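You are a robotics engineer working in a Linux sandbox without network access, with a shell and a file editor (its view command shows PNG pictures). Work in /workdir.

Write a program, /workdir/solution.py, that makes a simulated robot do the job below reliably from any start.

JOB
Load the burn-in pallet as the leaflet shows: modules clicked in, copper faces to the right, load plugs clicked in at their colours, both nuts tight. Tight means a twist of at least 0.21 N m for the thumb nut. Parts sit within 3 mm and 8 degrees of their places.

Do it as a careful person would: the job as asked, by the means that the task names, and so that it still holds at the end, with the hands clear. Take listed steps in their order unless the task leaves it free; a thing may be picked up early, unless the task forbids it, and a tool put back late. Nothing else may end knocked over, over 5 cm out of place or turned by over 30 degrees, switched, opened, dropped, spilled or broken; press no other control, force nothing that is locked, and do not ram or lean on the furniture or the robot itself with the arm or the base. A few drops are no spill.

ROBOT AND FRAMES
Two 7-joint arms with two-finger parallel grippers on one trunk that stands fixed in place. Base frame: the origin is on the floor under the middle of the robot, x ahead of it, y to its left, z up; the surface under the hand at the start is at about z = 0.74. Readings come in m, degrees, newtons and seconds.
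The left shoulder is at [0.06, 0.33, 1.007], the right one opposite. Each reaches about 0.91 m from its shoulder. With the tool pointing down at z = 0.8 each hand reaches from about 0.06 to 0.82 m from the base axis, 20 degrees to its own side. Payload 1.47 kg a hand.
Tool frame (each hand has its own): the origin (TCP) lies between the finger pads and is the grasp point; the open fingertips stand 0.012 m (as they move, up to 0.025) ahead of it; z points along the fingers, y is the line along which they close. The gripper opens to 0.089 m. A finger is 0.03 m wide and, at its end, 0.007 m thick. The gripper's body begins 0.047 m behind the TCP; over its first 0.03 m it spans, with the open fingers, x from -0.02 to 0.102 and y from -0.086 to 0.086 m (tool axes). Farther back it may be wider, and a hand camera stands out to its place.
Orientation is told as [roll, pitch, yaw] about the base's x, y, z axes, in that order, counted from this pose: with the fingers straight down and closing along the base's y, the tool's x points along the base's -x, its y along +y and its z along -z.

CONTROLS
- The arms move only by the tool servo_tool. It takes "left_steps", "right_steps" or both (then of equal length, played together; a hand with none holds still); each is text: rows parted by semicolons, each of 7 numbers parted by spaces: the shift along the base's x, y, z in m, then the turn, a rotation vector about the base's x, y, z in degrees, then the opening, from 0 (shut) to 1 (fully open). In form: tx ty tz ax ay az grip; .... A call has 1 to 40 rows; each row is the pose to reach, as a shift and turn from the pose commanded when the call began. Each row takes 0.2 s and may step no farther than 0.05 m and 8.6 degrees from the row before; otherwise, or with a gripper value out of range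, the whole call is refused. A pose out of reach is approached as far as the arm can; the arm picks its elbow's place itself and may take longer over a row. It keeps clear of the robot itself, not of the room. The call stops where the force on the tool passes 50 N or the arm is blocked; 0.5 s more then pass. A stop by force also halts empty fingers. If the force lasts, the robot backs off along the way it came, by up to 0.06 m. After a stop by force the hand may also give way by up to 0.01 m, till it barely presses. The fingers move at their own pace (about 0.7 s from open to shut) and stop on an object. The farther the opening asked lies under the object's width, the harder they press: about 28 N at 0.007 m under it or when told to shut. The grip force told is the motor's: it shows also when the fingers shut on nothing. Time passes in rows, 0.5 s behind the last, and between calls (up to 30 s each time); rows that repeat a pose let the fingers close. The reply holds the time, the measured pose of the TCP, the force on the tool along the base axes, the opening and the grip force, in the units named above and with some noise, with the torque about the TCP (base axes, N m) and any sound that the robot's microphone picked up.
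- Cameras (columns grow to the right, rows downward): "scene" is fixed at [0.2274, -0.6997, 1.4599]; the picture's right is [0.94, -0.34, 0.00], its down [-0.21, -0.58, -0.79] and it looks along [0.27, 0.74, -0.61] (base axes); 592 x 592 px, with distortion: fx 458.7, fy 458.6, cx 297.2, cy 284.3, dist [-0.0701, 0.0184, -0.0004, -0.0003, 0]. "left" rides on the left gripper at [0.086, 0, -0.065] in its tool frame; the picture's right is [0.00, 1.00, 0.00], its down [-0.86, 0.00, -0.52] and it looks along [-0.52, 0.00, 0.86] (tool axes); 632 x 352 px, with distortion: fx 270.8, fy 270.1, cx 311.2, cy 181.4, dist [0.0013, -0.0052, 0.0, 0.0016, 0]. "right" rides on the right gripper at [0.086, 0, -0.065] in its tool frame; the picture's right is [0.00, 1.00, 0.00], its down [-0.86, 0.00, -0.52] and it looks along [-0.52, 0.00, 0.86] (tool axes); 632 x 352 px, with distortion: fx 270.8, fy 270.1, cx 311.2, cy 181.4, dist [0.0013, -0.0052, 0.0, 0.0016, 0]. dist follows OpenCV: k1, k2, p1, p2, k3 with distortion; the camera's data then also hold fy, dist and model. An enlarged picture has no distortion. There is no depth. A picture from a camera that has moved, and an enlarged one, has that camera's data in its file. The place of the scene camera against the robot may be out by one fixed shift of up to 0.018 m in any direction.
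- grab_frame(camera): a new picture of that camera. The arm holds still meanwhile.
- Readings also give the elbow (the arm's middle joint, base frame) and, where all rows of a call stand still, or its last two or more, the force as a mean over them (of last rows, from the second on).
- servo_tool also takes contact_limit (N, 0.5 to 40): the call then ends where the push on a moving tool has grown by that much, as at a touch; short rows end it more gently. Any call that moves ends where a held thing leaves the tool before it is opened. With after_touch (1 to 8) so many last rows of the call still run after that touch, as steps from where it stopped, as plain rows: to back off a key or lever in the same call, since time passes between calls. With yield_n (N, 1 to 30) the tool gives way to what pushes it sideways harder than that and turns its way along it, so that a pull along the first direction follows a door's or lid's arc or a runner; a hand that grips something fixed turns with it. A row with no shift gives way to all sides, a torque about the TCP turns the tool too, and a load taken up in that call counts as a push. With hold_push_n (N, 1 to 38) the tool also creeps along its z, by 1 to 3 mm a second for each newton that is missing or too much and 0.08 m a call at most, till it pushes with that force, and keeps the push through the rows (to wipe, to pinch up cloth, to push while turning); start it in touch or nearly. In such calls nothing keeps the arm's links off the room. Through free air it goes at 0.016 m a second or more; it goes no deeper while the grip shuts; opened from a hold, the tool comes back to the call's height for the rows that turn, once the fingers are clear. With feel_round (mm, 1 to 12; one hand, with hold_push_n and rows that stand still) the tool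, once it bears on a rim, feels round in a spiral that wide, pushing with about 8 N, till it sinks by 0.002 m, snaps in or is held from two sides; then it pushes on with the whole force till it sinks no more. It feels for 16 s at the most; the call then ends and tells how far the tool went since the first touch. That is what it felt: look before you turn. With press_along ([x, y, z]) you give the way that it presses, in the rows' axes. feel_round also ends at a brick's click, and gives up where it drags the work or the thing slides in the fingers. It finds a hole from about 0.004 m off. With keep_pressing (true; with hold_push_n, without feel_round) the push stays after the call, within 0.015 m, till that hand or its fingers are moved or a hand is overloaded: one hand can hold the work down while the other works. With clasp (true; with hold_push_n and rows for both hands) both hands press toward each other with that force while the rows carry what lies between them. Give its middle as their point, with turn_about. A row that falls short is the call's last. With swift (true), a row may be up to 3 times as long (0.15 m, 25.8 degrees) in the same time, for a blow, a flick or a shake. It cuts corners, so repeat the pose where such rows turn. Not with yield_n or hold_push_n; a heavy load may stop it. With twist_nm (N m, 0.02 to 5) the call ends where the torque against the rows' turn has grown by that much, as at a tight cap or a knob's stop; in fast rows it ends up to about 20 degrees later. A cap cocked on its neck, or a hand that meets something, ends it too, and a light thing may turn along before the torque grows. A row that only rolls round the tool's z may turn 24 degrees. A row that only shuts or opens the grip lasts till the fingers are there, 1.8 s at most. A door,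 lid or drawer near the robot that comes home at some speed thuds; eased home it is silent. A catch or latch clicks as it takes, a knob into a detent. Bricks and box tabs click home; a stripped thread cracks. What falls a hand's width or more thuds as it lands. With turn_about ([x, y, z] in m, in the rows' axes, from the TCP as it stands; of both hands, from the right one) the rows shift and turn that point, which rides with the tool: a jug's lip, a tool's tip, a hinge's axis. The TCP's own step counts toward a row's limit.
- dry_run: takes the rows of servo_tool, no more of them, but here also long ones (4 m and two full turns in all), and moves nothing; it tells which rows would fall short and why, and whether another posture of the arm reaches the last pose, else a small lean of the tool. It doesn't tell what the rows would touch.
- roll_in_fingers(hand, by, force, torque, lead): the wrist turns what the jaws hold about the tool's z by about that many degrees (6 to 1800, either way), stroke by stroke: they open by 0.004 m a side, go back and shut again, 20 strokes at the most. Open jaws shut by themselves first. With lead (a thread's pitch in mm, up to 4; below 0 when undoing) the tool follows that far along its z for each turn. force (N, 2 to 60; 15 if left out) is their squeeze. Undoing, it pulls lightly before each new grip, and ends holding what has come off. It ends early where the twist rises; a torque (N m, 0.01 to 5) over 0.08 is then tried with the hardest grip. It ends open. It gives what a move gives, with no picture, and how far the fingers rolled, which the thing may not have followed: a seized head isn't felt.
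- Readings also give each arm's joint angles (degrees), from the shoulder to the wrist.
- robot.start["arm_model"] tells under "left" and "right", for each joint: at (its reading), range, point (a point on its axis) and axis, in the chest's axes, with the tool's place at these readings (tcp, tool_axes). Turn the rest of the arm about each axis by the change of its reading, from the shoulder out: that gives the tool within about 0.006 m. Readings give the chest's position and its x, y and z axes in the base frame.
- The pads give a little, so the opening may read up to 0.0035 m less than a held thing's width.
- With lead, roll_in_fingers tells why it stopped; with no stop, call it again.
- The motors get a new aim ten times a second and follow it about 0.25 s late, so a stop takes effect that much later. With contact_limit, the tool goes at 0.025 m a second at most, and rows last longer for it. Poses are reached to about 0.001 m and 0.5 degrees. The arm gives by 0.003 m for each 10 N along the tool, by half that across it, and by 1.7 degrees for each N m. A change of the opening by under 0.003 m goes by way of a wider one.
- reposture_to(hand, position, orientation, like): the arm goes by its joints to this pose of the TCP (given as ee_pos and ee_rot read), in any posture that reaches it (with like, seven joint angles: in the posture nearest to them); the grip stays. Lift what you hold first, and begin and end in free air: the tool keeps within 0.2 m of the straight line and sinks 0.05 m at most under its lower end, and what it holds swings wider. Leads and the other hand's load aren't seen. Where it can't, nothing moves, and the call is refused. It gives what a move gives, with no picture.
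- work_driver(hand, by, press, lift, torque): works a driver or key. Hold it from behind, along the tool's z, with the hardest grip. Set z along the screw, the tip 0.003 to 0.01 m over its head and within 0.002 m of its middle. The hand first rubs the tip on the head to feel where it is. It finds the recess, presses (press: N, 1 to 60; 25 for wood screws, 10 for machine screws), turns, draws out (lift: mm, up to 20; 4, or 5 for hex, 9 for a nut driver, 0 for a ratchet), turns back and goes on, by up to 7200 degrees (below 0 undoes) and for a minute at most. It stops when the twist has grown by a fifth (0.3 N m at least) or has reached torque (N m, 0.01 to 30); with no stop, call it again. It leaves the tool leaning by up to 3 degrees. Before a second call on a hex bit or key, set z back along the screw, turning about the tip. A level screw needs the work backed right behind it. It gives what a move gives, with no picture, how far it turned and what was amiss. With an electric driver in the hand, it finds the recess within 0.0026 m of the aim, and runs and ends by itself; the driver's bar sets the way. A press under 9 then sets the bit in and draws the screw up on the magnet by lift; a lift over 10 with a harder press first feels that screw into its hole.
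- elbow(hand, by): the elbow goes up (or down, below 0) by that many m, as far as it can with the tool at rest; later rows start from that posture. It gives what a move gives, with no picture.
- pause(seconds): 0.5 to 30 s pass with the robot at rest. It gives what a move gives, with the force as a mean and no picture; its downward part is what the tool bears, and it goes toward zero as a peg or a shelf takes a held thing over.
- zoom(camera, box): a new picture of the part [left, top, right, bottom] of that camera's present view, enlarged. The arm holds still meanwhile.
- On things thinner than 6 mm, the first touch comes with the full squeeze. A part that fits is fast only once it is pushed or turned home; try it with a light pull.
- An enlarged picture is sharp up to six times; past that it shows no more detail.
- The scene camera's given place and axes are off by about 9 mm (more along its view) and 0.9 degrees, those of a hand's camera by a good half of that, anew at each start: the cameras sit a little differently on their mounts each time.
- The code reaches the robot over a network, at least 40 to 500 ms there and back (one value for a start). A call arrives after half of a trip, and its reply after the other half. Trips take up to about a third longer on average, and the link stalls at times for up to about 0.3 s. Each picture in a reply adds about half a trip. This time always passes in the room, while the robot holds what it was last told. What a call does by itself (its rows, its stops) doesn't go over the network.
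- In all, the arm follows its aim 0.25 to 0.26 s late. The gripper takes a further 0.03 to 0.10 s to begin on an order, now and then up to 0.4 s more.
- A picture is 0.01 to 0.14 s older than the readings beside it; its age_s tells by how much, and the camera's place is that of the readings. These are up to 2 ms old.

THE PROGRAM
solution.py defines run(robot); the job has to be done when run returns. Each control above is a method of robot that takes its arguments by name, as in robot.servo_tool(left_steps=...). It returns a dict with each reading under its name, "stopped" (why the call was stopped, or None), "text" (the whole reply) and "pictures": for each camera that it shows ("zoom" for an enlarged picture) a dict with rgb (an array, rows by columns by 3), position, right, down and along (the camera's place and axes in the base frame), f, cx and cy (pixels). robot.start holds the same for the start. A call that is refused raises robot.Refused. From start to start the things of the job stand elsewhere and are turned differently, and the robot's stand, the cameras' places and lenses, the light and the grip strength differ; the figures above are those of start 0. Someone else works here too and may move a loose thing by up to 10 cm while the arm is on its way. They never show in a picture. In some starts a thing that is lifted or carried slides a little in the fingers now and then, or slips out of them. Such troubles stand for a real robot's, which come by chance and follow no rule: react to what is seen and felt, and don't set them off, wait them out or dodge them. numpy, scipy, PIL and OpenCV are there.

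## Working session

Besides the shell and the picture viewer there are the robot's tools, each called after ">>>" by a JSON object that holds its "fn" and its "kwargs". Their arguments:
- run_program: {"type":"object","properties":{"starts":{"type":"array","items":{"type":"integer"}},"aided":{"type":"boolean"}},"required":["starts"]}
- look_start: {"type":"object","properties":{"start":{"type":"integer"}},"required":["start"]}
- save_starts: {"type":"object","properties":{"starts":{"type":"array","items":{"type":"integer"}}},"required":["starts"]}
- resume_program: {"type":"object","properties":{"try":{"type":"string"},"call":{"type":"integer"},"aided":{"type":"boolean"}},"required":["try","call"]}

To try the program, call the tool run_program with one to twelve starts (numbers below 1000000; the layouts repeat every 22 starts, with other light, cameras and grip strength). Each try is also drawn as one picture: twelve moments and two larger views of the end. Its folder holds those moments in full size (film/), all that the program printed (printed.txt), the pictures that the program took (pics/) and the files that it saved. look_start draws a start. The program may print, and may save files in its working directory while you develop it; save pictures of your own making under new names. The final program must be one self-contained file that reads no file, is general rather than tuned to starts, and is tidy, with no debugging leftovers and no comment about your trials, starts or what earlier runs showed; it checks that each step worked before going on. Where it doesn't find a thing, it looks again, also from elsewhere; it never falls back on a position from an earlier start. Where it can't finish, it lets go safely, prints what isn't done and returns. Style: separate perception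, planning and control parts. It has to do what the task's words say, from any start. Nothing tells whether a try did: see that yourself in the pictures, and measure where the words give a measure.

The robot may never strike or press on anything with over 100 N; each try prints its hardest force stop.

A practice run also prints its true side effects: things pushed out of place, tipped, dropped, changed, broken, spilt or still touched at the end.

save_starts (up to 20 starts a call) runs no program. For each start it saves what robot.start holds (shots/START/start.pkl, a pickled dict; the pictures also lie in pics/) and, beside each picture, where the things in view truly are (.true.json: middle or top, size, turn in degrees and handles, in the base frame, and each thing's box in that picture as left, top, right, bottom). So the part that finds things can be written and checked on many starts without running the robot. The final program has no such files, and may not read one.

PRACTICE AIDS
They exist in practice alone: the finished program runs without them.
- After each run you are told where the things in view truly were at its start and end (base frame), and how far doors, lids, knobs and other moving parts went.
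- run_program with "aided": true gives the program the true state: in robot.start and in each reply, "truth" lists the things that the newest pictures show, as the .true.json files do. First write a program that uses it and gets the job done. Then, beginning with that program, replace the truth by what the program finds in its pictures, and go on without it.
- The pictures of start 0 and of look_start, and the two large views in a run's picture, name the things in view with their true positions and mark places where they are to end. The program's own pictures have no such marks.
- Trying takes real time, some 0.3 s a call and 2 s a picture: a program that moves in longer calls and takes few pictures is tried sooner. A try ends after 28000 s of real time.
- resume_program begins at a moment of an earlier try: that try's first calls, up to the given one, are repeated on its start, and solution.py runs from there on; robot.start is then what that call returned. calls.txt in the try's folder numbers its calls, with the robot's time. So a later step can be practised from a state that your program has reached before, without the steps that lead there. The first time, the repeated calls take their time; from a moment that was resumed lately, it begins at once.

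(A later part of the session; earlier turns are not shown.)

```bash
cd /workdir && cat src/40_kinematics.py src/42_grasps.py src/44_plans.py
```

```text
# =============================================================================
# Planning: what the arms can reach
# =============================================================================

TOOL_DOWN = np.diag([-1.0, 1.0, -1.0])
SHOULDER = {"left": np.array([0.06, 0.33, 1.007]), "right": np.array([0.06, -0.33, 1.007])}
JOINT_SIGN = {"left": np.array([-1, 1, -1, 1, -1, 1, -1]), "right": np.ones(7)}
UPPER_ARM = np.array([0.0525, 0.0, 0.293])
FOREARM = np.array([-0.0775, 0.0, 0.3425])
WRIST_TO_TCP = np.array([-0.076, 0.0, 0.2468])
LONGEST_REACH = 0.641
JOINT_LOW = np.array([-165, -100, -165, 30, -120, -80, -160])
JOINT_HIGH = np.array([165, 105, 165, 172, 120, 160, 160])
LAST_JOINT_TRIALS = np.arange(-160.0, 161.0, 8.0)


def tool_rotation(yaw, tilt=0.0):
    """Fingers down, turned by yaw, then leaned by tilt so that the camera side rises."""
    return turn(Z_AXIS, yaw) @ turn(Y_AXIS, tilt) @ TOOL_DOWN


def _stacked_turn(axis, radians):
    i, j = ((1, 2), (2, 0), (0, 1))[axis]
    matrix = np.zeros(np.shape(radians) + (3, 3))
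    matrix[..., axis, axis] = 1.0
    matrix[..., i, i] = matrix[..., j, j] = np.cos(radians)
    matrix[..., j, i] = np.sin(radians)
    matrix[..., i, j] = -np.sin(radians)
    return matrix


def best_postures(hand, poses):
    """For each tool pose the easiest posture and its strain, which is infinite where there is none."""
    R = np.array([pose.R for pose in poses]) @ np.diag([-1.0, -1.0, 1.0])
    p = np.array([pose.p for pose in poses]) - SHOULDER[hand]
    q7 = np.radians(LAST_JOINT_TRIALS)
    R6 = R[:, None] @ _stacked_turn(2, -q7)
    wrist = p[:, None] - R6 @ WRIST_TO_TCP
    reach = np.linalg.norm(wrist, axis=2)
    a, b = np.linalg.norm(UPPER_ARM), np.linalg.norm(FOREARM)
    straight = np.arctan2(UPPER_ARM[0], UPPER_ARM[2]) - np.arctan2(FOREARM[0], FOREARM[2])
    q4 = straight + np.arccos(np.clip((reach ** 2 - a * a - b * b) / (2 * a * b), -1, 1))
    in_forearm = _stacked_turn(1, -q4) @ UPPER_ARM + FOREARM
    in_wrist = np.einsum("nkij,nki->nkj", R6, wrist)
    sine = -in_wrist[..., 1] / in_forearm[..., 0]
    q5 = np.arcsin(np.clip(sine, -1, 1))
    q6 = np.arctan2(in_forearm[..., 0] * np.cos(q5), in_forearm[..., 2])
    q6 -= np.arctan2(in_wrist[..., 0], in_wrist[..., 2])
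    R3 = R6 @ _stacked_turn(1, -q6) @ _stacked_turn(2, -q5) @ _stacked_turn(1, -q4)
    q1, q3 = np.arctan2(R3[..., 1, 2], R3[..., 0, 2]), np.arctan2(R3[..., 2, 1], -R3[..., 2, 0])
    q2 = np.arccos(np.clip(R3[..., 2, 2], -1, 1))
    flip = np.abs(q3) > np.pi / 2
    q = np.stack([q1 + np.pi * flip, np.where(flip, -q2, q2), q3 + np.pi * flip, q4, q5, q6, q7 + 0 * q1], axis=2)
    q = wrap(np.degrees(q))
    elbow_height = (R3 @ UPPER_ARM)[..., 2]
    elbow_up = unit(R3 @ UPPER_ARM - wrist * (np.einsum("nki,nki->nk", R3 @ UPPER_ARM, wrist) / reach ** 2)[..., None])
    valid = (reach < LONGEST_REACH) & (np.abs(sine) < 0.98) & ((q > JOINT_LOW) & (q < JOINT_HIGH)).all(axis=2)
    valid &= (elbow_height > -0.06) & (wrist[..., 2] > -0.16)
    strain = (1 - elbow_up[..., 2]) + 0.5 * (q[..., 4] / 90) ** 2 + 0.3 * (q[..., 6] / 160) ** 4
    strain += (np.maximum(reach - 0.59, 0) / 0.033) ** 2 + (np.maximum(q[..., 3] - 150, 0) / 20) ** 2
    strain = np.where(valid, strain, np.inf)
    best, rows = strain.argmin(axis=1), np.arange(len(poses))
    return q[rows, best] * JOINT_SIGN[hand], strain[rows, best]


def split_rotation(R):
    """A tool rotation as a lean from straight down (a rotation vector, radians) and a spin in degrees."""
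    axis = np.cross(-Z_AXIS, R[:, 2])
    lean = unit(axis) * np.arctan2(np.linalg.norm(axis), -R[2, 2])
    return lean, Pose(R=Rotation.from_rotvec(-lean).as_matrix() @ R @ TOOL_DOWN).yaw


def bearing(hand, point):
    """The direction from a shoulder to a point, in degrees."""
    x, y, _ = point - SHOULDER[hand]
    return np.degrees(np.arctan2(y, x))


def wrist_bearing(hand, pose):
    return bearing(hand, pose.p - WRIST_TO_TCP[2] * pose.R[:, 2])


def wrist_spin(hand, pose, last_joint):
    """The tool's spin, unwrapped so that it agrees with an angle of the arm's last joint."""
    expected = wrist_bearing(hand, pose) + 180.0 - last_joint * JOINT_SIGN[hand][6]
    return expected + wrap(split_rotation(pose.R)[1] - expected)


def swing_path(hand, start, last_joint, goal):
    """Poses along a straight line, spun the way round that keeps the last joint inside its range."""
    goal_joints, strain = best_postures(hand, [goal])
    spin_from = wrist_spin(hand, start, last_joint)
    spin_to = wrist_spin(hand, goal, goal_joints[0, 6] if np.isfinite(strain[0]) else 0.0)
    lean_from, lean_to = split_rotation(start.R)[0], split_rotation(goal.R)[0]
    swing = abs(spin_to - spin_from) + np.degrees(np.linalg.norm(lean_to - lean_from))
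    steps = int(np.ceil(max(swing / 8.0, start.gap(goal)[0] / 0.046, 1)))
    path = []
    for s in np.linspace(0, 1, steps + 1)[1:]:
        lean = Rotation.from_rotvec(lean_from + s * (lean_to - lean_from)).as_matrix()
        path.append(Pose(start.p + s * (goal.p - start.p), lean @ tool_rotation(spin_from + s * (spin_to - spin_from))))
    return path
# =============================================================================
# Planning: grasps
# =============================================================================

GRIPPER_BODY = np.array([((-22, -53, -80), (31, 53, -45)), ((-38, -55, -170), (38, 55, -80)),
                         ((78, -14, -100), (100, 14, -66)), ((95, -14, -95), (108, 14, -76)),
                         ((31, -14, -125), (90, 14, -88)), ((-57, -30, -118), (-33, 30, -82)),
                         ((-38, -38, -230), (38, 38, -170))]) * MM
WRIST_SWEEP = 0.131
PAD_HALF_WIDTH, PAD_LENGTH, OVER_BENCH = 15.5, 26.0, 2.5


@dataclass(frozen=True)
class Pinch:
    """Where the fingers may pinch a part: the closing axis; the box between the pads (mm); whether the
    hold is good for putting the part in, only for carrying it, or only for sliding it over the bench;
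    and the axes that may be upright when it is picked up or put down."""
    axis: int
    low: tuple
    high: tuple
    use: str = "fit"
    uprights: tuple = (0, 1, 2)


PINCHES = {
    MODULE: (Pinch(0, (-10, -22, 4), (10, 22, 42)), Pinch(2, (-10, -22, 0), (10, 22, 42), "carry")),
    SINK: (Pinch(1, (-19, -20.4, 34), (19, 20.4, 54)), Pinch(0, (-19, -20, 20), (19, 20, 54), "carry")),
    PLUG: (Pinch(0, (-16, -8, 0), (16, 8, 28)), Pinch(1, (-16, -8, 0), (16, 8, 28)),
           *(Pinch(2, (x - 4, -2, -14), (x + 4, 2, 28), "carry", (1,)) for x in PIN_X)),
    SLEEVE: (Pinch(1, (-3, -11, 0), (3, 11, 66)),),
    BAR: tuple(Pinch(1, (x - 22, -14, 0), (x + 22, 14, 12), "slide" if x else "fit") for x in range(-140, 141, 70)),
    NUT: (Pinch(1, (-3, -15, 2), (3, 15, 18)),),
}


def shell(boxes, spacing):
    """Points all over the faces of boxes."""
    faces = []
    for low, high in boxes:
        ticks = [np.linspace(a, b, int(np.ceil((b - a) / spacing)) + 1) for a, b in zip(low, high)]
        points = np.stack(np.meshgrid(*ticks), axis=-1).reshape(-1, 3)
        faces.append(points[((points == low) | (points == high)).any(axis=1)])
    return np.vstack(faces)


@lru_cache
def body_points():
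    wrist = [ring(60) * radius - z * Z_AXIS for radius, z in ((0.09, 0.19), (0.12, 0.215), (WRIST_SWEEP, 0.25))]
    return np.vstack([shell(GRIPPER_BODY[[0, 2, 3]], 0.009), shell(GRIPPER_BODY[[1, 4, 5, 6]], 0.016), *wrist])


@lru_cache
def part_points(kind):
    return shell([np.array([kind.low, kind.high]) * MM], 0.01)


@lru_cache(maxsize=64)
def hand_points(opening, width):
    """The surface of a hand whose fingers shut from an opening to a width, in the tool frame."""
    pads = finger_boxes(width)
    return np.vstack([body_points(), shell(finger_boxes(opening), 0.008), shell(pads[[0, len(pads) // 2]], 0.008)])


@dataclass(eq=False)
class Grip:
    """One way of turning the hand to a part, with all the bites that it can take there, the best first."""
    R: np.ndarray
    bites: np.ndarray
    costs: np.ndarray
    width: float
    use: str = "fit"

    def grasp(self, bite=0):
        """The tool's pose in the part's frame."""
        return Pose(self.bites[bite], self.R)


def rate_bites(kind, pinch, R):
    """Places for the fingertips (mm) that leave room for whatever the part rests on: how much of the part
    the pads cover there, and what pinching it off centre costs."""
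    middle = np.add(pinch.low, pinch.high) / 2
    ticks = [[middle[k]] if k == pinch.axis else np.arange(pinch.low[k] + 0.5, pinch.high[k]) for k in range(3)]
    face = np.array(list(grid(*ticks))) - middle
    local = face @ R
    tips = np.array(list(grid(np.arange(-22, 23, 2.0), [0], local[:, 2].min() + np.arange(4, 38, 1 + len(face) // 900))))
    reach = middle + tips @ R.T + PAD_HALF_WIDTH * np.abs(R[:, 0]) * np.sign(R[:, 2])
    bounds = np.where(R[:, 2] > 0, kind.high, (*kind.low[:2], pinch.low[2]))
    inside = ((bounds - reach) * np.sign(R[:, 2]) > OVER_BENCH) | (np.abs(R[:, 2]) < 0.3)
    tips = tips[inside[:, pinch.uprights].all(axis=1)]
    behind = tips[:, None, 2] - local[:, 2]
    covered = (np.abs(local[:, 0] - tips[:, None, 0]) < PAD_HALF_WIDTH - 1) & (behind > 0) & (behind < PAD_LENGTH)
    cover = covered.sum(axis=1)
    centres = covered @ face / np.maximum(cover, 1)[:, None]
    lever, aside = np.linalg.norm(centres[:, :2], axis=1), centres @ R[:, 0] - tips[:, 0]
    return middle + tips @ R.T, cover, (lever / 4) ** 2 + (aside / 10) ** 2 + 0.01 * (tips[:, 2] - local[:, 2].min())


@lru_cache
def grips_of(kind):
    """All the grips on a kind of part, ten degrees apart."""
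    grips = []
    for pinch in PINCHES[kind]:
        width, turns = (pinch.high[pinch.axis] - pinch.low[pinch.axis]) * MM, []
        for side, angle in grid(SIDES, range(0, 360, 10)):
            closing = side * np.eye(3)[pinch.axis]
            approach = turn(closing, angle) @ (X_AXIS if pinch.axis == 2 else -Z_AXIS)
            turns.append(np.column_stack([np.cross(closing, approach), closing, approach]))
        rated = [rate_bites(kind, pinch, R) for R in turns]
        most = max(cover.max(initial=0) for _, cover, _ in rated)
        for R, (tips, cover, costs) in zip(turns, rated):
            costs = costs + 3 * (1 - cover / most) ** 2 + (pinch.use != "fit")
            order = np.flatnonzero((cover > 0.2 * most) & (costs < 5))
            order = order[np.argsort(costs[order])]
            order = np.hstack([order[:20], order[20::1 + len(order) // 25]])
            bites = tips[order] * MM - fingertip(width) * R[:, 2]
            body = (body_points() @ R.T + bites[:, None]) / MM
            free = ~((body > np.subtract(kind.low, 8)) & (body < np.add(kind.high, 8))).all(axis=2).any(axis=1)
            if free.any():
                grips.append(Grip(R, bites[free], costs[order][free], width, pinch.use))
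    return grips
# =============================================================================
# Planning: carrying a part from place to place
# =============================================================================

# The gap between open pad and part, the margin kept from everything else, and the cost of making do with them.
CLEARANCES = ((0.008, 0.005, 0.0), (0.005, 0.004, 0.5), (0.003, 0.002, 1.5))
HOVER = 0.03
LEANS = (0, -7, 7, -14, 14)
HANDY_SPOT = np.array([0.42, 0.0])
RELAY_COST = 5.0


@dataclass
class Stop:
    """One end of a carry: the poses of part and tool, and how wide the fingers open there."""
    part: Pose
    tool: Pose
    opening: float
    lean: float


@dataclass
class Carry:
    hand: str
    grasp: Pose
    width: float
    pick: Stop
    place: Stop
    cost: float
    use: str


def tilt_of(R):
    return np.degrees(np.arccos(np.clip(-R[2, 2], -1, 1)))


def sinking(points, relief, floor, level=0.9 * OVER_BENCH * MM):
    """How deep the deepest of some points lies in a relief that is nowhere lower than a level."""
    return (np.maximum(FINE_CHART.lookup(relief, points), level) + floor - points[..., 2]).max(axis=-1)


class Site:
    """A place for a part, and what it costs to hold the part there with each grip."""

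    def __init__(self, kind, pose, reliefs, floor, fitting=None, leans=(0,)):
        self.kind, self.pose, self.reliefs, self.floor, self.fitting = kind, pose, reliefs, floor, fitting
        self.ways = list(grid(kind.twin_poses(pose) if kind.is_round or fitting else [pose], leans))
        self.grips, self._levels = grips_of(kind), {}

    def tool(self, way, grasp):
        """The tool's pose for a grasp, leaning sideways about the fingertips if that way does."""
        pose, lean = self.ways[way]
        tool = pose * grasp
        return tool.turned(turn(np.cross(tool.R[:, 1], Z_AXIS), lean), tool(0.018 * Z_AXIS)) if lean else tool

    def opening(self, way, width, level):
        return width + 2 * CLEARANCES[level][0] + 0.0005 * abs(self.ways[way][1])

    def rate(self, grasps):
        """For each hand, way and grasp the cost of strain and tilt."""
        most, easy = (self.fitting.tilt + 3, 0.7 * self.fitting.tilt + 3) if self.fitting else (72, 50)
        upward = np.array([pose.R[2] for pose, _ in self.ways])
        level = np.abs(upward @ np.array([grasp.R[:, 1] for grasp in grasps]).T) < 0.2
        tilts = np.degrees(np.arccos(np.clip(-upward @ np.array([grasp.R[:, 2] for grasp in grasps]).T, -1, 1)))
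        chosen = np.argwhere(level & (tilts < most))
        rise = HOVER + (self.fitting.entry * MM if self.fitting else HOVER)
        tools = [self.tool(way, grasps[index]).raised(rise) for way, index in chosen]
        extra = (tilts / easy) ** 2 + np.array([(lean / 8) ** 2 for _, lean in self.ways])[:, None]
        costs = {hand: np.full(tilts.shape, np.inf) for hand in SHOULDER}
        for hand in SHOULDER if tools else ():
            strain = best_postures(hand, tools)[1]
            costs[hand][tuple(chosen.T)] = np.where(strain < (2.0 if self.fitting else 4.0), strain, np.inf)
        return {hand: cost + extra for hand, cost in costs.items()}

    @cached_property
    def strains(self):
        return self.rate([grip.grasp() for grip in self.grips])

    def levels(self, way, grip):
        """For each bite the widest of the clearances that leaves the hand room."""
        if (way, grip) not in self._levels:
            tool = self.tool(way, grip.grasp())
            shifts = (grip.bites - grip.bites[0]) @ (tool.R @ grip.R.T).T
            levels = np.full(len(shifts), len(CLEARANCES))
            for level in reversed(range(len(CLEARANCES))):
                points = tool(hand_points(self.opening(way, grip.width, level), grip.width))
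                left = levels == level + 1
                levels[left] -= sinking(points + shifts[left, None], self.reliefs[level], self.floor) < 0
            self._levels[way, grip] = levels
        return self._levels[way, grip]

    def options(self, grip, strains):
        """For each bite of a grip the least cost, and the way that gives it."""
        penalties = np.array([cost for _, _, cost in CLEARANCES] + [np.inf])
        costs = np.full((len(self.ways), len(grip.bites)), np.inf)
        for way in np.argsort(strains)[:14]:
            if strains[way] + grip.costs[0] < (costs + grip.costs).min() + 0.5:
                costs[way] = strains[way] + penalties[self.levels(way, grip)]
        return costs.min(axis=0), costs.argmin(axis=0)

    def stop(self, way, grip, bite):
        opening = self.opening(way, grip.width, self.levels(way, grip)[bite])
        return Stop(self.ways[way][0], self.tool(way, grip.grasp(bite)), opening, self.ways[way][1])

    def stop_for(self, hand, grasp, width):
        """The best stop for a part that is already held, or None."""
        grip = Grip(grasp.R, grasp.p[None], np.zeros(1), width)
        costs, ways = self.options(grip, self.rate([grasp])[hand][:, 0])
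        return self.stop(ways[0], grip, 0) if np.isfinite(costs[0]) else None


def carry_bounds(start, end):
    """The least that each hand and grip could cost between two sites, in rising order."""
    uses = ("fit",) if end.fitting else ("fit", "carry")
    own = np.array([grip.costs[0] if grip.use in uses else np.inf for grip in start.grips])
    bounds = {hand: own + start.strains[hand].min(axis=0) + end.strains[hand].min(axis=0) for hand in SHOULDER}
    return sorted((bound[index], hand, index) for hand, bound in bounds.items() for index in np.flatnonzero(bound < np.inf))


def plan_carry(start, end, limit=np.inf):
    """The cheapest carry between two sites that costs less than a limit, or None."""
    best = None
    for bound, hand, index in carry_bounds(start, end):
        if bound >= limit:
            break
        grip = start.grips[index]
        (picks, pick_ways), (places, place_ways) = (site.options(grip, site.strains[hand][:, index]) for site in (start, end))
        costs = grip.costs + picks + places
        bite = costs.argmin()
        if costs[bite] < limit:
            limit = costs[bite]
            stops = start.stop(pick_ways[bite], grip, bite), end.stop(place_ways[bite], grip, bite)
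            best = Carry(hand, grip.grasp(bite), grip.width, *stops, limit, "fit" if end.fitting else "carry")
    return best


def turns_to_go(kind, R):
    """How many quarter turns in the fingers it takes to stand a part upright."""
    if any((R @ twin)[2, 2] > 0.5 for twin in kind.twins):
        return 0
    level_pinch = kind.is_round or any(pinch.axis != 2 and abs(R[2, pinch.axis]) < 0.5 for pinch in PINCHES[kind])
    return 1 if abs(R[2, 2]) < 0.5 and level_pinch else 2


class Planner:
    """Plans for one part, among all else that is on the bench."""

    def __init__(self, bench, thing):
        self.bench, self.thing, self.kind = bench, thing, thing.kind
        self.reliefs = [bench.relief(margin, without=[thing]) for _, margin, _ in CLEARANCES]

    def site(self, pose, **options):
        return Site(self.kind, pose, self.reliefs, self.bench.floor, **options)

    def seat(self, x):
        fitting = FITTINGS[self.kind]
        return self.site(self.bench.pallet.pose * fitting.seat(x), fitting=fitting)

    def spare_sites(self, near, rests):
        """Sites on the bare bench, spread out round a point, where the part can be set down."""
        room, points = self.bench.free_spots(without=[self.thing]), CHART.points()
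        merit = np.minimum(room, 0.08) - 0.12 * np.linalg.norm(points - near[:2], axis=2)
        merit[(room < 0.04) | (points[..., 0] < 0.3) | (points[..., 0] > 0.68)] = -np.inf
        outline = part_points(self.kind)
        for _ in range(7):
            spot = points[np.unravel_index(merit.argmax(), merit.shape)]
            merit[np.linalg.norm(points - spot, axis=2) < 0.12] = -np.inf
            for rest in rests:
                for yaw in range(0, 360, 360 if self.kind.is_round and abs(rest[2, 2]) > 0.5 else 30):
                    pose = self.kind.resting(rest, *spot, self.bench.floor, yaw)
                    if CHART.lookup(room, pose(outline)).min() > 0.02:
                        yield self.site(pose)

    def direct(self, x, limit=np.inf):
        return plan_carry(self.site(self.thing.pose), self.seat(x), limit)

    def relay(self, x, limit=np.inf):
        """The first leg of the cheapest way to a seat over a spare site, at the cost of both legs; or None."""
        if limit < RELAY_COST + 4:
            return None
        start, end, best = self.site(self.thing.pose, leans=LEANS), self.seat(x), None
        rests = self.kind.rests if turns_to_go(self.kind, self.thing.pose.R) > 1 else self.kind.rests[:1]
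        sites = self.spare_sites((self.thing.middle[:2] + end.pose.p[:2] + 2 * HANDY_SPOT) / 4, rests)
        bounds = [(site, carry_bounds(start, site), carry_bounds(site, end)) for site in sites]
        bounds = [(first[0][0] + second[0][0], first[0][0], site) for site, first, second in bounds if first and second]
        for bound, first_bound, site in sorted(bounds, key=lambda entry: entry[0])[:25]:
            second = plan_carry(site, end, limit - RELAY_COST - first_bound) if bound + RELAY_COST < limit else None
            first = second and plan_carry(start, site, limit - RELAY_COST - second.cost)
            if first:
                first.cost += second.cost + RELAY_COST
                best, limit = first, first.cost - 0.3
        return best

    def slide(self, x, limit=np.inf):
        """The cheapest way to pull the part over the bench to where it can be lifted into a seat; or None."""
        if limit < RELAY_COST or all(grip.use != "slide" for grip in grips_of(self.kind)):
            return None
        start, end, best = self.site(self.thing.pose, leans=LEANS), self.seat(x), None
        room = self.bench.free_spots(without=[self.thing])
        outline = self.thing.pose(part_points(self.kind))
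        least_room = min(CHART.lookup(room, outline).min(), 0.012)
        pulls = [(strains[way, index] + start.grips[index].costs[0], hand, way, start.grips[index])
                 for hand, strains in start.strains.items() for way, index in np.argwhere(strains < np.inf)]
        pulls = [pull for pull in sorted(pulls, key=lambda pull: pull[0]) if start.levels(*pull[2:])[0] < len(CLEARANCES)]
        for shift in map(np.array, grid(np.arange(-0.09, 0.02, 0.015), np.arange(-0.12, 0.121, 0.04), [0])):
            if not pulls or CHART.lookup(room, outline + np.linspace(0, 1, 12)[:, None, None] * shift).min() < least_room:
                continue
            own = RELAY_COST - 2 + 5 * np.linalg.norm(shift)
            site = self.site(self.thing.pose.shifted(shift), leans=LEANS)
            for cost, hand, way, grip in pulls[:4]:
                if site.levels(way, grip)[0] < len(CLEARANCES):
                    second = plan_carry(self.site(site.pose), end, limit - cost - own)
                    if second:
                        limit = cost + own + second.cost
                        stops = start.stop(way, grip, 0), site.stop(way, grip, 0)
                        best = Carry(hand, grip.grasp(), grip.width, *stops, limit, "slide")
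                    break
        return best

    def improvement(self, x, limit):
        """As a last resort, a carry that leaves the part handier and nearer to upright; or None."""
        if limit < np.inf:
            return None
        start, now = self.site(self.thing.pose, leans=LEANS), turns_to_go(self.kind, self.thing.pose.R)
        for turns in range(now + 1):
            rests = [rest for rest in self.kind.rests if turns_to_go(self.kind, rest) == turns]
            best = None
            for site in itertools.islice(self.spare_sites(HANDY_SPOT, rests), 60):
                best = plan_carry(start, site, best.cost - 0.3 if best else np.inf) or best
            if best:
                return best
        return None

    def set_down(self, hand, grasp, width):
        """A stop on the bare bench for the part as it is held now, or None."""
        for rest in self.kind.rests:
            for site in self.spare_sites((self.thing.middle[:2] + HANDY_SPOT) / 2, [rest]):
                stop = site.stop_for(hand, grasp, width)
                if stop:
                    return stop
        return None


def plan_next(bench, things, x):
    """Which of some parts to take next toward a seat, and its carry; or None."""
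    planners = [Planner(bench, thing) for thing in sorted(things, key=lambda thing: np.linalg.norm(thing.middle[:2] - HANDY_SPOT))]
    chosen, best = None, None
    for method in (Planner.direct, Planner.slide, Planner.relay, Planner.improvement):
        for planner in planners if not best or method is Planner.direct else [chosen]:
            carry = method(planner, x, best.cost if best else np.inf)
            if carry:
                chosen, best = planner, carry
    return best and (chosen.thing, best)


def next_seat(bench, kind):
    """The seat to fill next, and the loose parts that may go there. Far seats come first."""
    fitting, things = FITTINGS[kind], bench.loose(kind)
    empty = bench.empty_seats(kind)
    if kind is PLUG:
        colour = next(colour for colour in COLOURS if bench.sockets[colour] in empty)
        return bench.sockets[colour], [thing for thing in things if thing.colour == colour]
    supply = np.mean([thing.middle for thing in things] or [bench.pallet.middle], axis=0)
    return max(empty, key=lambda x: np.linalg.norm(bench.pallet.pose(fitting.seat(x).p) - supply)), things
```

```bash
cd /workdir && cat src/46_routes.py src/50_arm.py src/52_mover.py src/54_scout.py
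```

```text
# =============================================================================
# Planning: routes and viewpoints
# =============================================================================

ROUTE_MARGIN, SAFE_LEVEL = 0.014, 0.12
PARKED = {"left": Pose((0.30, 0.55, 1.06), tool_rotation(215)), "right": Pose((0.30, -0.55, 1.06), tool_rotation(145))}
SWEEP_LANES = {"left": (0.47, 0.17), "right": (-0.42, -0.12)}
SWEEP_STATIONS, SWEEP_HEIGHT = ((0.50, 12), (0.59, 31), (0.74, 31)), 1.08


def inward(hand, point):
    """The level direction from a point toward a shoulder."""
    return unit((SHOULDER[hand] - point) * (1, 1, 0))


def hover_over(tool, points, relief, floor, least):
    """The pose above a tool pose where all the points that ride with the tool clear a relief."""
    return tool.raised(max(least, sinking(tool(points), relief, floor) + 0.005))


def plan_route(hand, start, last_joint, goal, points, relief, floor):
    """A path for the points that ride with the tool: up, and across to above the goal.

    It passes over all that could stand on the bench, where the arm reaches that high.
    """
    allowed = max(0.0, *(sinking(pose(points), relief, floor) for pose in (start, goal)))
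    routes = []
    for level, pull in grid((SAFE_LEVEL, SAFE_LEVEL / 2), (0.0, 0.05, 0.12, 0.2)):
        first, last = (pose.shifted(pull * inward(hand, pose.p)) for pose in (start, goal))
        across = [first, *swing_path(hand, first, last_joint, last)]
        height = max(pose.p[2] + sinking(pose(points), relief, floor, level) for pose in across)
        across = [pose.raised(max(height - pose.p[2], 0.0)) for pose in across]
        ends = evenly_spaced([start, across[0]], 0.02, 8.0) + evenly_spaced([across[-1], goal], 0.02, 8.0)
        depth = max(sinking(pose(points), relief, floor) for pose in ends) - allowed
        beyond = np.isinf(best_postures(hand, across + ends)[1]).any()
        detour = max(height - floor - 0.2, 0.0) + pull / 2 + SAFE_LEVEL - level
        routes.append((100 * max(depth, 0.0) + beyond + detour, len(routes), [across[0], *across]))
        if routes[-1][0] < 0.025:
            break
    return min(routes)[2]


def sweep_poses(hand):
    """Tool poses from which a camera sees its half of the bench."""
    for y, stations in zip(SWEEP_LANES[hand], (SWEEP_STATIONS, SWEEP_STATIONS[::-1])):
        for x, tilt in stations:
            R = tool_rotation(180, tilt)
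            yield Pose((x, y, SWEEP_HEIGHT) - R @ NOMINAL_CAMERA.p, R)


def calibration_poses(hand, pallet):
    """Tool poses from which a camera sees the pallet from different sides."""
    middle = pallet(BOARD_TOP * MM * Z_AXIS)
    for swing, tilt, distance in ((0, 31, 0.26), (80, 5, 0.27), (0, -10, 0.25), (-80, 5, 0.27)):
        pose = viewing_pose(middle, distance, bearing(hand, middle) + 180 + swing, tilt)
        poses = [pose.shifted(pull * inward(hand, middle)) for pull in np.arange(0, 0.14, 0.012)]
        easy = np.flatnonzero(best_postures(hand, poses)[1] < 1.5)
        yield poses[easy[0] if len(easy) else -1]


def viewpoints(hand, point, distance, count, points, relief, floor):
    """Tool poses from which a camera faces a point, from directions as different as the arm allows."""
    ways = list(grid((31, 44, 10, 57), (0, -45, 45, -90, 90)))
    for pull in np.arange(0, 0.6, 0.04):
        target = point + pull * unit((HANDY_SPOT[0], SHOULDER[hand][1], point[2]) - point)
        poses = [viewing_pose(target, distance, bearing(hand, target) + 180 + swing, tilt) for tilt, swing in ways]
        poses = [pose.raised(max(sinking(pose(points), relief, floor, SAFE_LEVEL), 0.0)) for pose in poses]
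        poses = [pose for pose, strain in zip(poses, best_postures(hand, poses)[1]) if strain < 2.0]
        if len(poses) > 2 * count:
            break
    eyes, chosen = np.array([pose(NOMINAL_CAMERA.p) for pose in poses]), [0]
    while len(chosen) < count:
        chosen.append(np.linalg.norm(eyes[:, None] - eyes[chosen], axis=2).min(axis=1).argmax())
    return [poses[index] for index in chosen]
# =============================================================================
# Control: one arm
# =============================================================================

FULL_OPENING = 0.089
FAST, STEADY, FINE = 0.047, 0.008, 0.002
ROW_TURN, CALL_ROWS, CALL_TURN = 8.2, 40, 160.0
TREMOR_BY_STEP = ((FINE, STEADY, FAST), (0.0005, 0.0009, 0.0024))
STIFFNESS, LIGHT_TOUCH = 1400.0, 3.0
WHOLE_PICTURE = [0, 0, 632, 352]


class Arm:
    """Moves one hand through absolute poses and keeps its latest readings.

    Rows count from the commanded pose, which the robot does not tell. It is tracked as the aim, with
    a doubt (m) that says how much the readings, which tremble with each move, may correct it.
    """

    def __init__(self, robot, hand):
        self.robot, self.hand, self.camera = robot, hand, Camera()
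        self.reply, self.offsets, self.clicks = robot.start, [], 0
        self.aim, self.doubt, self.opening = self.reading, 0.001, FULL_OPENING

    def _read(self, name):
        return self.reply[f"{self.hand}_{name}"]

    @property
    def reading(self):
        turned = Rotation.from_euler("xyz", self._read("ee_rot"), degrees=True).as_matrix()
        return Pose(self._read("ee_pos"), turned @ TOOL_DOWN)

    @property
    def offset(self):
        """What to add to the arm's readings so that they agree with its camera's places."""
        return self.camera.shift + (np.median(self.offsets[-25:], axis=0) if self.offsets else 0.0)

    @property
    def pose(self):
        return self.reading.shifted(self.offset)

    @property
    def target(self):
        """The pose that the arm was last told to hold."""
        return self.aim.shifted(self.offset)

    @property
    def joints(self):
        return np.array(self._read("joint angles"))

    @property
    def width(self):
        return self._read("gripper_width")

    @property
    def force(self):
        return np.array(self.reply.get(f"{self.hand}_mean force") or self._read("force"))

    @property
    def stopped(self):
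        return self.reply["stopped"] or ""

    def _note(self, reply):
        self.reply = reply
        self.clicks += any(word in str(reply.get("heard", "")) for word in ("snap", "click"))

    def _servo(self, poses, **options):
        grip = np.clip(self.opening / FULL_OPENING, 0.0, 1.0)
        rows = [(*(pose.p - self.aim.p), *rotation_vector(pose.R @ self.aim.R.T), grip) for pose in poses]
        text = "; ".join(" ".join(f"{value:.5f}" for value in row) for row in rows)
        self._note(self.robot.servo_tool(**{f"{self.hand}_steps": text}, **options))

    def _track(self, path):
        """Update the aim after a call along a path; True if the hand got to its end."""
        distance, angle = path[-1].gap(self.reading)
        if "on the row's line" in self.stopped:
            self.aim, self.doubt = nearest_on(path, self.reading.p), np.hypot(self.doubt, 0.0005)
            return False
        if self.stopped or distance > 0.012 + 2 * self.doubt or angle > 3.0:
            self.aim, self.doubt = self.reading, 0.004
            return False
        steps = [max(shift, 0.004 * degrees) for shift, degrees in map(Pose.gap, path, path[1:])]
        tremor = np.interp(max([step for step in steps if step > 1e-4][-3:], default=FAST), *TREMOR_BY_STEP)
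        trust = self.doubt ** 2 / (self.doubt ** 2 + tremor ** 2 + (np.linalg.norm(self.force) / STIFFNESS) ** 2 / 2)
        self.aim, self.doubt = path[-1].toward(self.reading, trust), np.hypot(self.doubt * np.sqrt(1 - trust), 0.0001)
        return True

    def follow(self, path, step=FAST, **options):
        """Move through the poses of a path; True if the hand arrived."""
        rows = [pose.shifted(-self.offset) for pose in path]
        while rows:
            rows = evenly_spaced([self.aim, *rows], step, ROW_TURN)
            call = list(itertools.takewhile(lambda pose: self.aim.gap(pose)[1] < CALL_TURN, rows[:CALL_ROWS]))
            rows = rows[len(call):]
            self._servo(call, **options)
            if not self._track([self.aim, *call]):
                return False
        return True

    def creep(self, path, force=LIGHT_TOUCH):
        """Move slowly through the poses of a path; False if something was met on the way."""
        return self.follow(path, 0.005, contact_limit=force)

    def jump(self, pose):
        """Go to a pose by the joints, into the easiest posture; False if the robot refuses."""
        aim = pose.shifted(-self.offset)
        angles = Rotation.from_matrix(aim.R @ TOOL_DOWN).as_euler("xyz", degrees=True)
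        try:
            self._note(self.robot.reposture_to(hand=self.hand, position=aim.p.tolist(), orientation=angles.tolist(),
                                               like=best_postures(self.hand, [pose])[0][0].tolist()))
        except self.robot.Refused:
            return False
        self.doubt = 0.0002
        return self._track([aim, aim])

    def set_fingers(self, opening):
        self.opening = opening
        self._servo([self.aim] * 2)

    def press(self, force, rows=3, **options):
        """Push straight down with a force, then ease off."""
        self._servo([self.aim] * rows, hold_push_n=force, press_along=[0, 0, -1], **options)
        if "the measured one" in self.stopped:
            self.aim, self.doubt = self.reading, 0.0007
        else:
            self.aim, self.doubt = Pose(self.reading.p - self.force / STIFFNESS, self.aim.R), 0.0015
            self.follow([Pose(self.pose.p, self.aim.R)], STEADY)

    def roll(self, degrees, torque):
        """Turn a nut along its thread; returns how far the fingers rolled, and whether they met the torque."""
        self._note(self.robot.roll_in_fingers(hand=self.hand, by=degrees, force=15, torque=torque,
                                              lead=float(np.sign(degrees)) * THREAD_PITCH))
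        self.aim, self.doubt, self.opening = self.reading, 0.001, self.width
        return abs(float(self.reply.get("fingers rolled", 0.0))), "torque asked for" in self.stopped

    def look(self):
        view = View(self.robot.zoom(camera=self.hand, box=WHOLE_PICTURE)["pictures"]["zoom"], self.camera, self.width)
        self.offsets.append(view.tool.p - self.camera.shift - self.reading.p)
        return view
# =============================================================================
# Control: getting about
# =============================================================================


class Mishap(Exception):
    """A step did not work; the bench has to be looked at again round a point."""

    def __init__(self, what, where):
        super().__init__(what)
        self.where = np.array(where)


class Stuck(Exception):
    """The job cannot be finished."""


@dataclass
class Load:
    """A part in the fingers: its width, its pose in the tool frame, and that pose as the camera last saw it."""
    thing: Thing
    width: float
    held: Pose
    seen: Pose


class Mover:
    """Takes one hand at a time about the bench, with its load, while the other is parked."""

    def __init__(self, robot):
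        self.arms = {hand: Arm(robot, hand) for hand in SHOULDER}
        self.arm = self.bench = self.load = None

    def surroundings(self):
        """The points that ride with the tool, the relief that they have to clear, and its floor."""
        arm, load = self.arm, self.load
        points = hand_points(round(max(arm.opening, arm.width), 3), round(arm.width, 3))
        if load:
            points = np.vstack([points, load.held(part_points(load.thing.kind))])
        if not self.bench:
            return points, np.zeros(FINE_CHART.shape), ROUGH_FLOOR
        return points, self.bench.relief(ROUTE_MARGIN, without=[load.thing] if load else []), self.bench.floor

    def use(self, hand):
        if self.arm is not self.arms[hand]:
            self.park()
            self.arm = self.arms[hand]
        return self.arm

    def park(self):
        if self.arm:
            self._cross(PARKED[self.arm.hand])
            self.arm.jump(PARKED[self.arm.hand])
            self.arm = None

    def check_load(self):
        """Note where the load is now, or raise a mishap if it has left the fingers."""
        load = self.load
        if load:
            load.thing.pose = self.arm.pose * load.held
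            if self.arm.width < load.width - 0.006:
                self.load = None
                self.bench.forget(load.thing)
                raise Mishap(f"the {load.thing} slipped out of the fingers", load.thing.middle)

    def _cross(self, goal):
        """Go over everything toward a pose; returns the pose reached, or None if the arm fell short."""
        arm = self.arm
        path = plan_route(arm.hand, arm.target, arm.joints[6], goal, *self.surroundings())
        arrived = arm.follow(path + path[-1:])
        self.check_load()
        return path[-1] if arrived else None

    def go(self, goal):
        """Go to a pose in free air, feeling the way where that lies low."""
        arm = self.arm
        reached = self._cross(goal)
        if not reached:
            self.park()
            reached = self.use(arm.hand) and self._cross(goal)
        if not reached or (reached.gap(goal)[0] > 0.001 and not arm.creep([goal, goal])):
            self.check_load()
            self.rise()
            raise Mishap("the way is blocked", goal.p)
        self.check_load()

    def hover(self, tool, least=HOVER):
        """Go to just above a pose."""
        self.go(hover_over(tool, *self.surroundings(), least))

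    def rise(self, least=0.0):
        """Go straight up until hand and load are clear of everything."""
        start = self.arm.target
        top = hover_over(start, *self.surroundings(), least)
        self.arm.follow([start.toward(top, 0.004 / max(top.p[2] - start.p[2], 0.004)), top, top], STEADY)
        self.check_load()

    def look_from(self, pose):
        self.go(pose)
        return self.arm.look()
# =============================================================================
# Control: looking
# =============================================================================

WELL_CALIBRATED = 0.6
LOOK_DISTANCE, LOOK_REACH = 0.26, 0.17


class Scout:
    """Takes the cameras round and keeps the state of the bench true."""

    def __init__(self, mover):
        self.mover = mover

    @property
    def bench(self):
        return self.mover.bench

    def sweep(self, hand):
        arm, views = self.mover.use(hand), []
        arm.opening = 0.0
        for pose in sweep_poses(hand):
            arm.follow(swing_path(hand, arm.target, arm.joints[6], pose) + [pose, pose])
            views.append(arm.look())
        return views

    def survey(self):
        """Find the pallet, calibrate both cameras on it, and find all else."""
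        for _ in range(3):
            sweeps = {hand: self.sweep(hand) for hand in SHOULDER}
            for views in sweeps.values():
                balance_white(views)
            views = sum(sweeps.values(), [])
            pallet, close_views = self.calibrate(sweeps, guess_pallet(views, ROUGH_FLOOR))
            if pallet:
                self.mover.bench = Bench(pallet, read_labels(pallet, views + close_views))
                self.bench.map_surface(views)
                self.bench.search(views)
                self.bench.map_clutter(views)
                return
        raise Stuck("the pallet was not found")

    def calibrate(self, sweeps, guesses):
        """The pallet's pose and the views taken of it, once both cameras agree on it."""
        fits, views = {}, []
        for hand in reversed(sweeps):
            self.mover.use(hand).camera.shift[:] = 0.0
            close = [self.mover.look_from(pose) for pose in calibration_poses(hand, guesses[0])]
            fits[hand], support = calibrate(guesses, close, sweeps[hand])
            if support < WELL_CALIBRATED:
                return None, []
            guesses, views = [fits[hand]], views + close
        if farthest_move(PALLET, *fits.values()) > 0.005:
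            return None, []
        pallet = Pose.toward(*fits.values(), 0.5)
        for hand, fit in fits.items():
            self.mover.arms[hand].camera.shift[:] = pallet.p - fit.p
        return pallet, views

    def look_round(self, point, count=3):
        """Views of a point from several sides, by the hand that holds a load or else the nearer one."""
        mover = self.mover
        if not mover.load:
            distances = {hand: np.linalg.norm(point - SHOULDER[hand]) - 0.08 * (arm is mover.arm)
                         for hand, arm in mover.arms.items()}
            mover.use(min(distances, key=distances.get)).opening = 0.0
        point = np.array([*point[:2], self.bench.floor + 0.02])
        return [mover.look_from(pose) for pose in viewpoints(mover.arm.hand, point, LOOK_DISTANCE, count, *mover.surroundings())]

    def refresh(self, point):
        """Look again at all that lies round a point."""
        views = self.look_round(point)
        if not self.bench.follow_pallet(views):
            self.find_pallet()
        self.bench.update(views, point[:2] - LOOK_REACH, point[:2] + LOOK_REACH)

    def find_pallet(self):
        for _ in range(2):
            if self.bench.find_pallet(self.look_round(self.bench.pallet.middle)):
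                return
        raise Stuck("the pallet was not found again")

    def find(self, wanted):
        """Look wherever something unknown lies, then all over the bench, until a test finds what is wanted."""
        for _ in range(2):
            for spot in self.bench.unknown_spots(LOOK_REACH / 2):
                self.refresh(spot)
                if wanted():
                    return True
            self.bench.update(sum((self.sweep(hand) for hand in SHOULDER), []), *AREA)
            if wanted():
                return True
        return False

    def sight(self, thing, views):
        """Refit a thing to views; returns the change of its pose."""
        before = thing.pose
        if not self.bench.confirm(thing, views, shift=0.008, degrees=8.0):
            raise Mishap(f"the {thing} is not where it was", thing.middle)
        return thing.pose * before.inverse()
```

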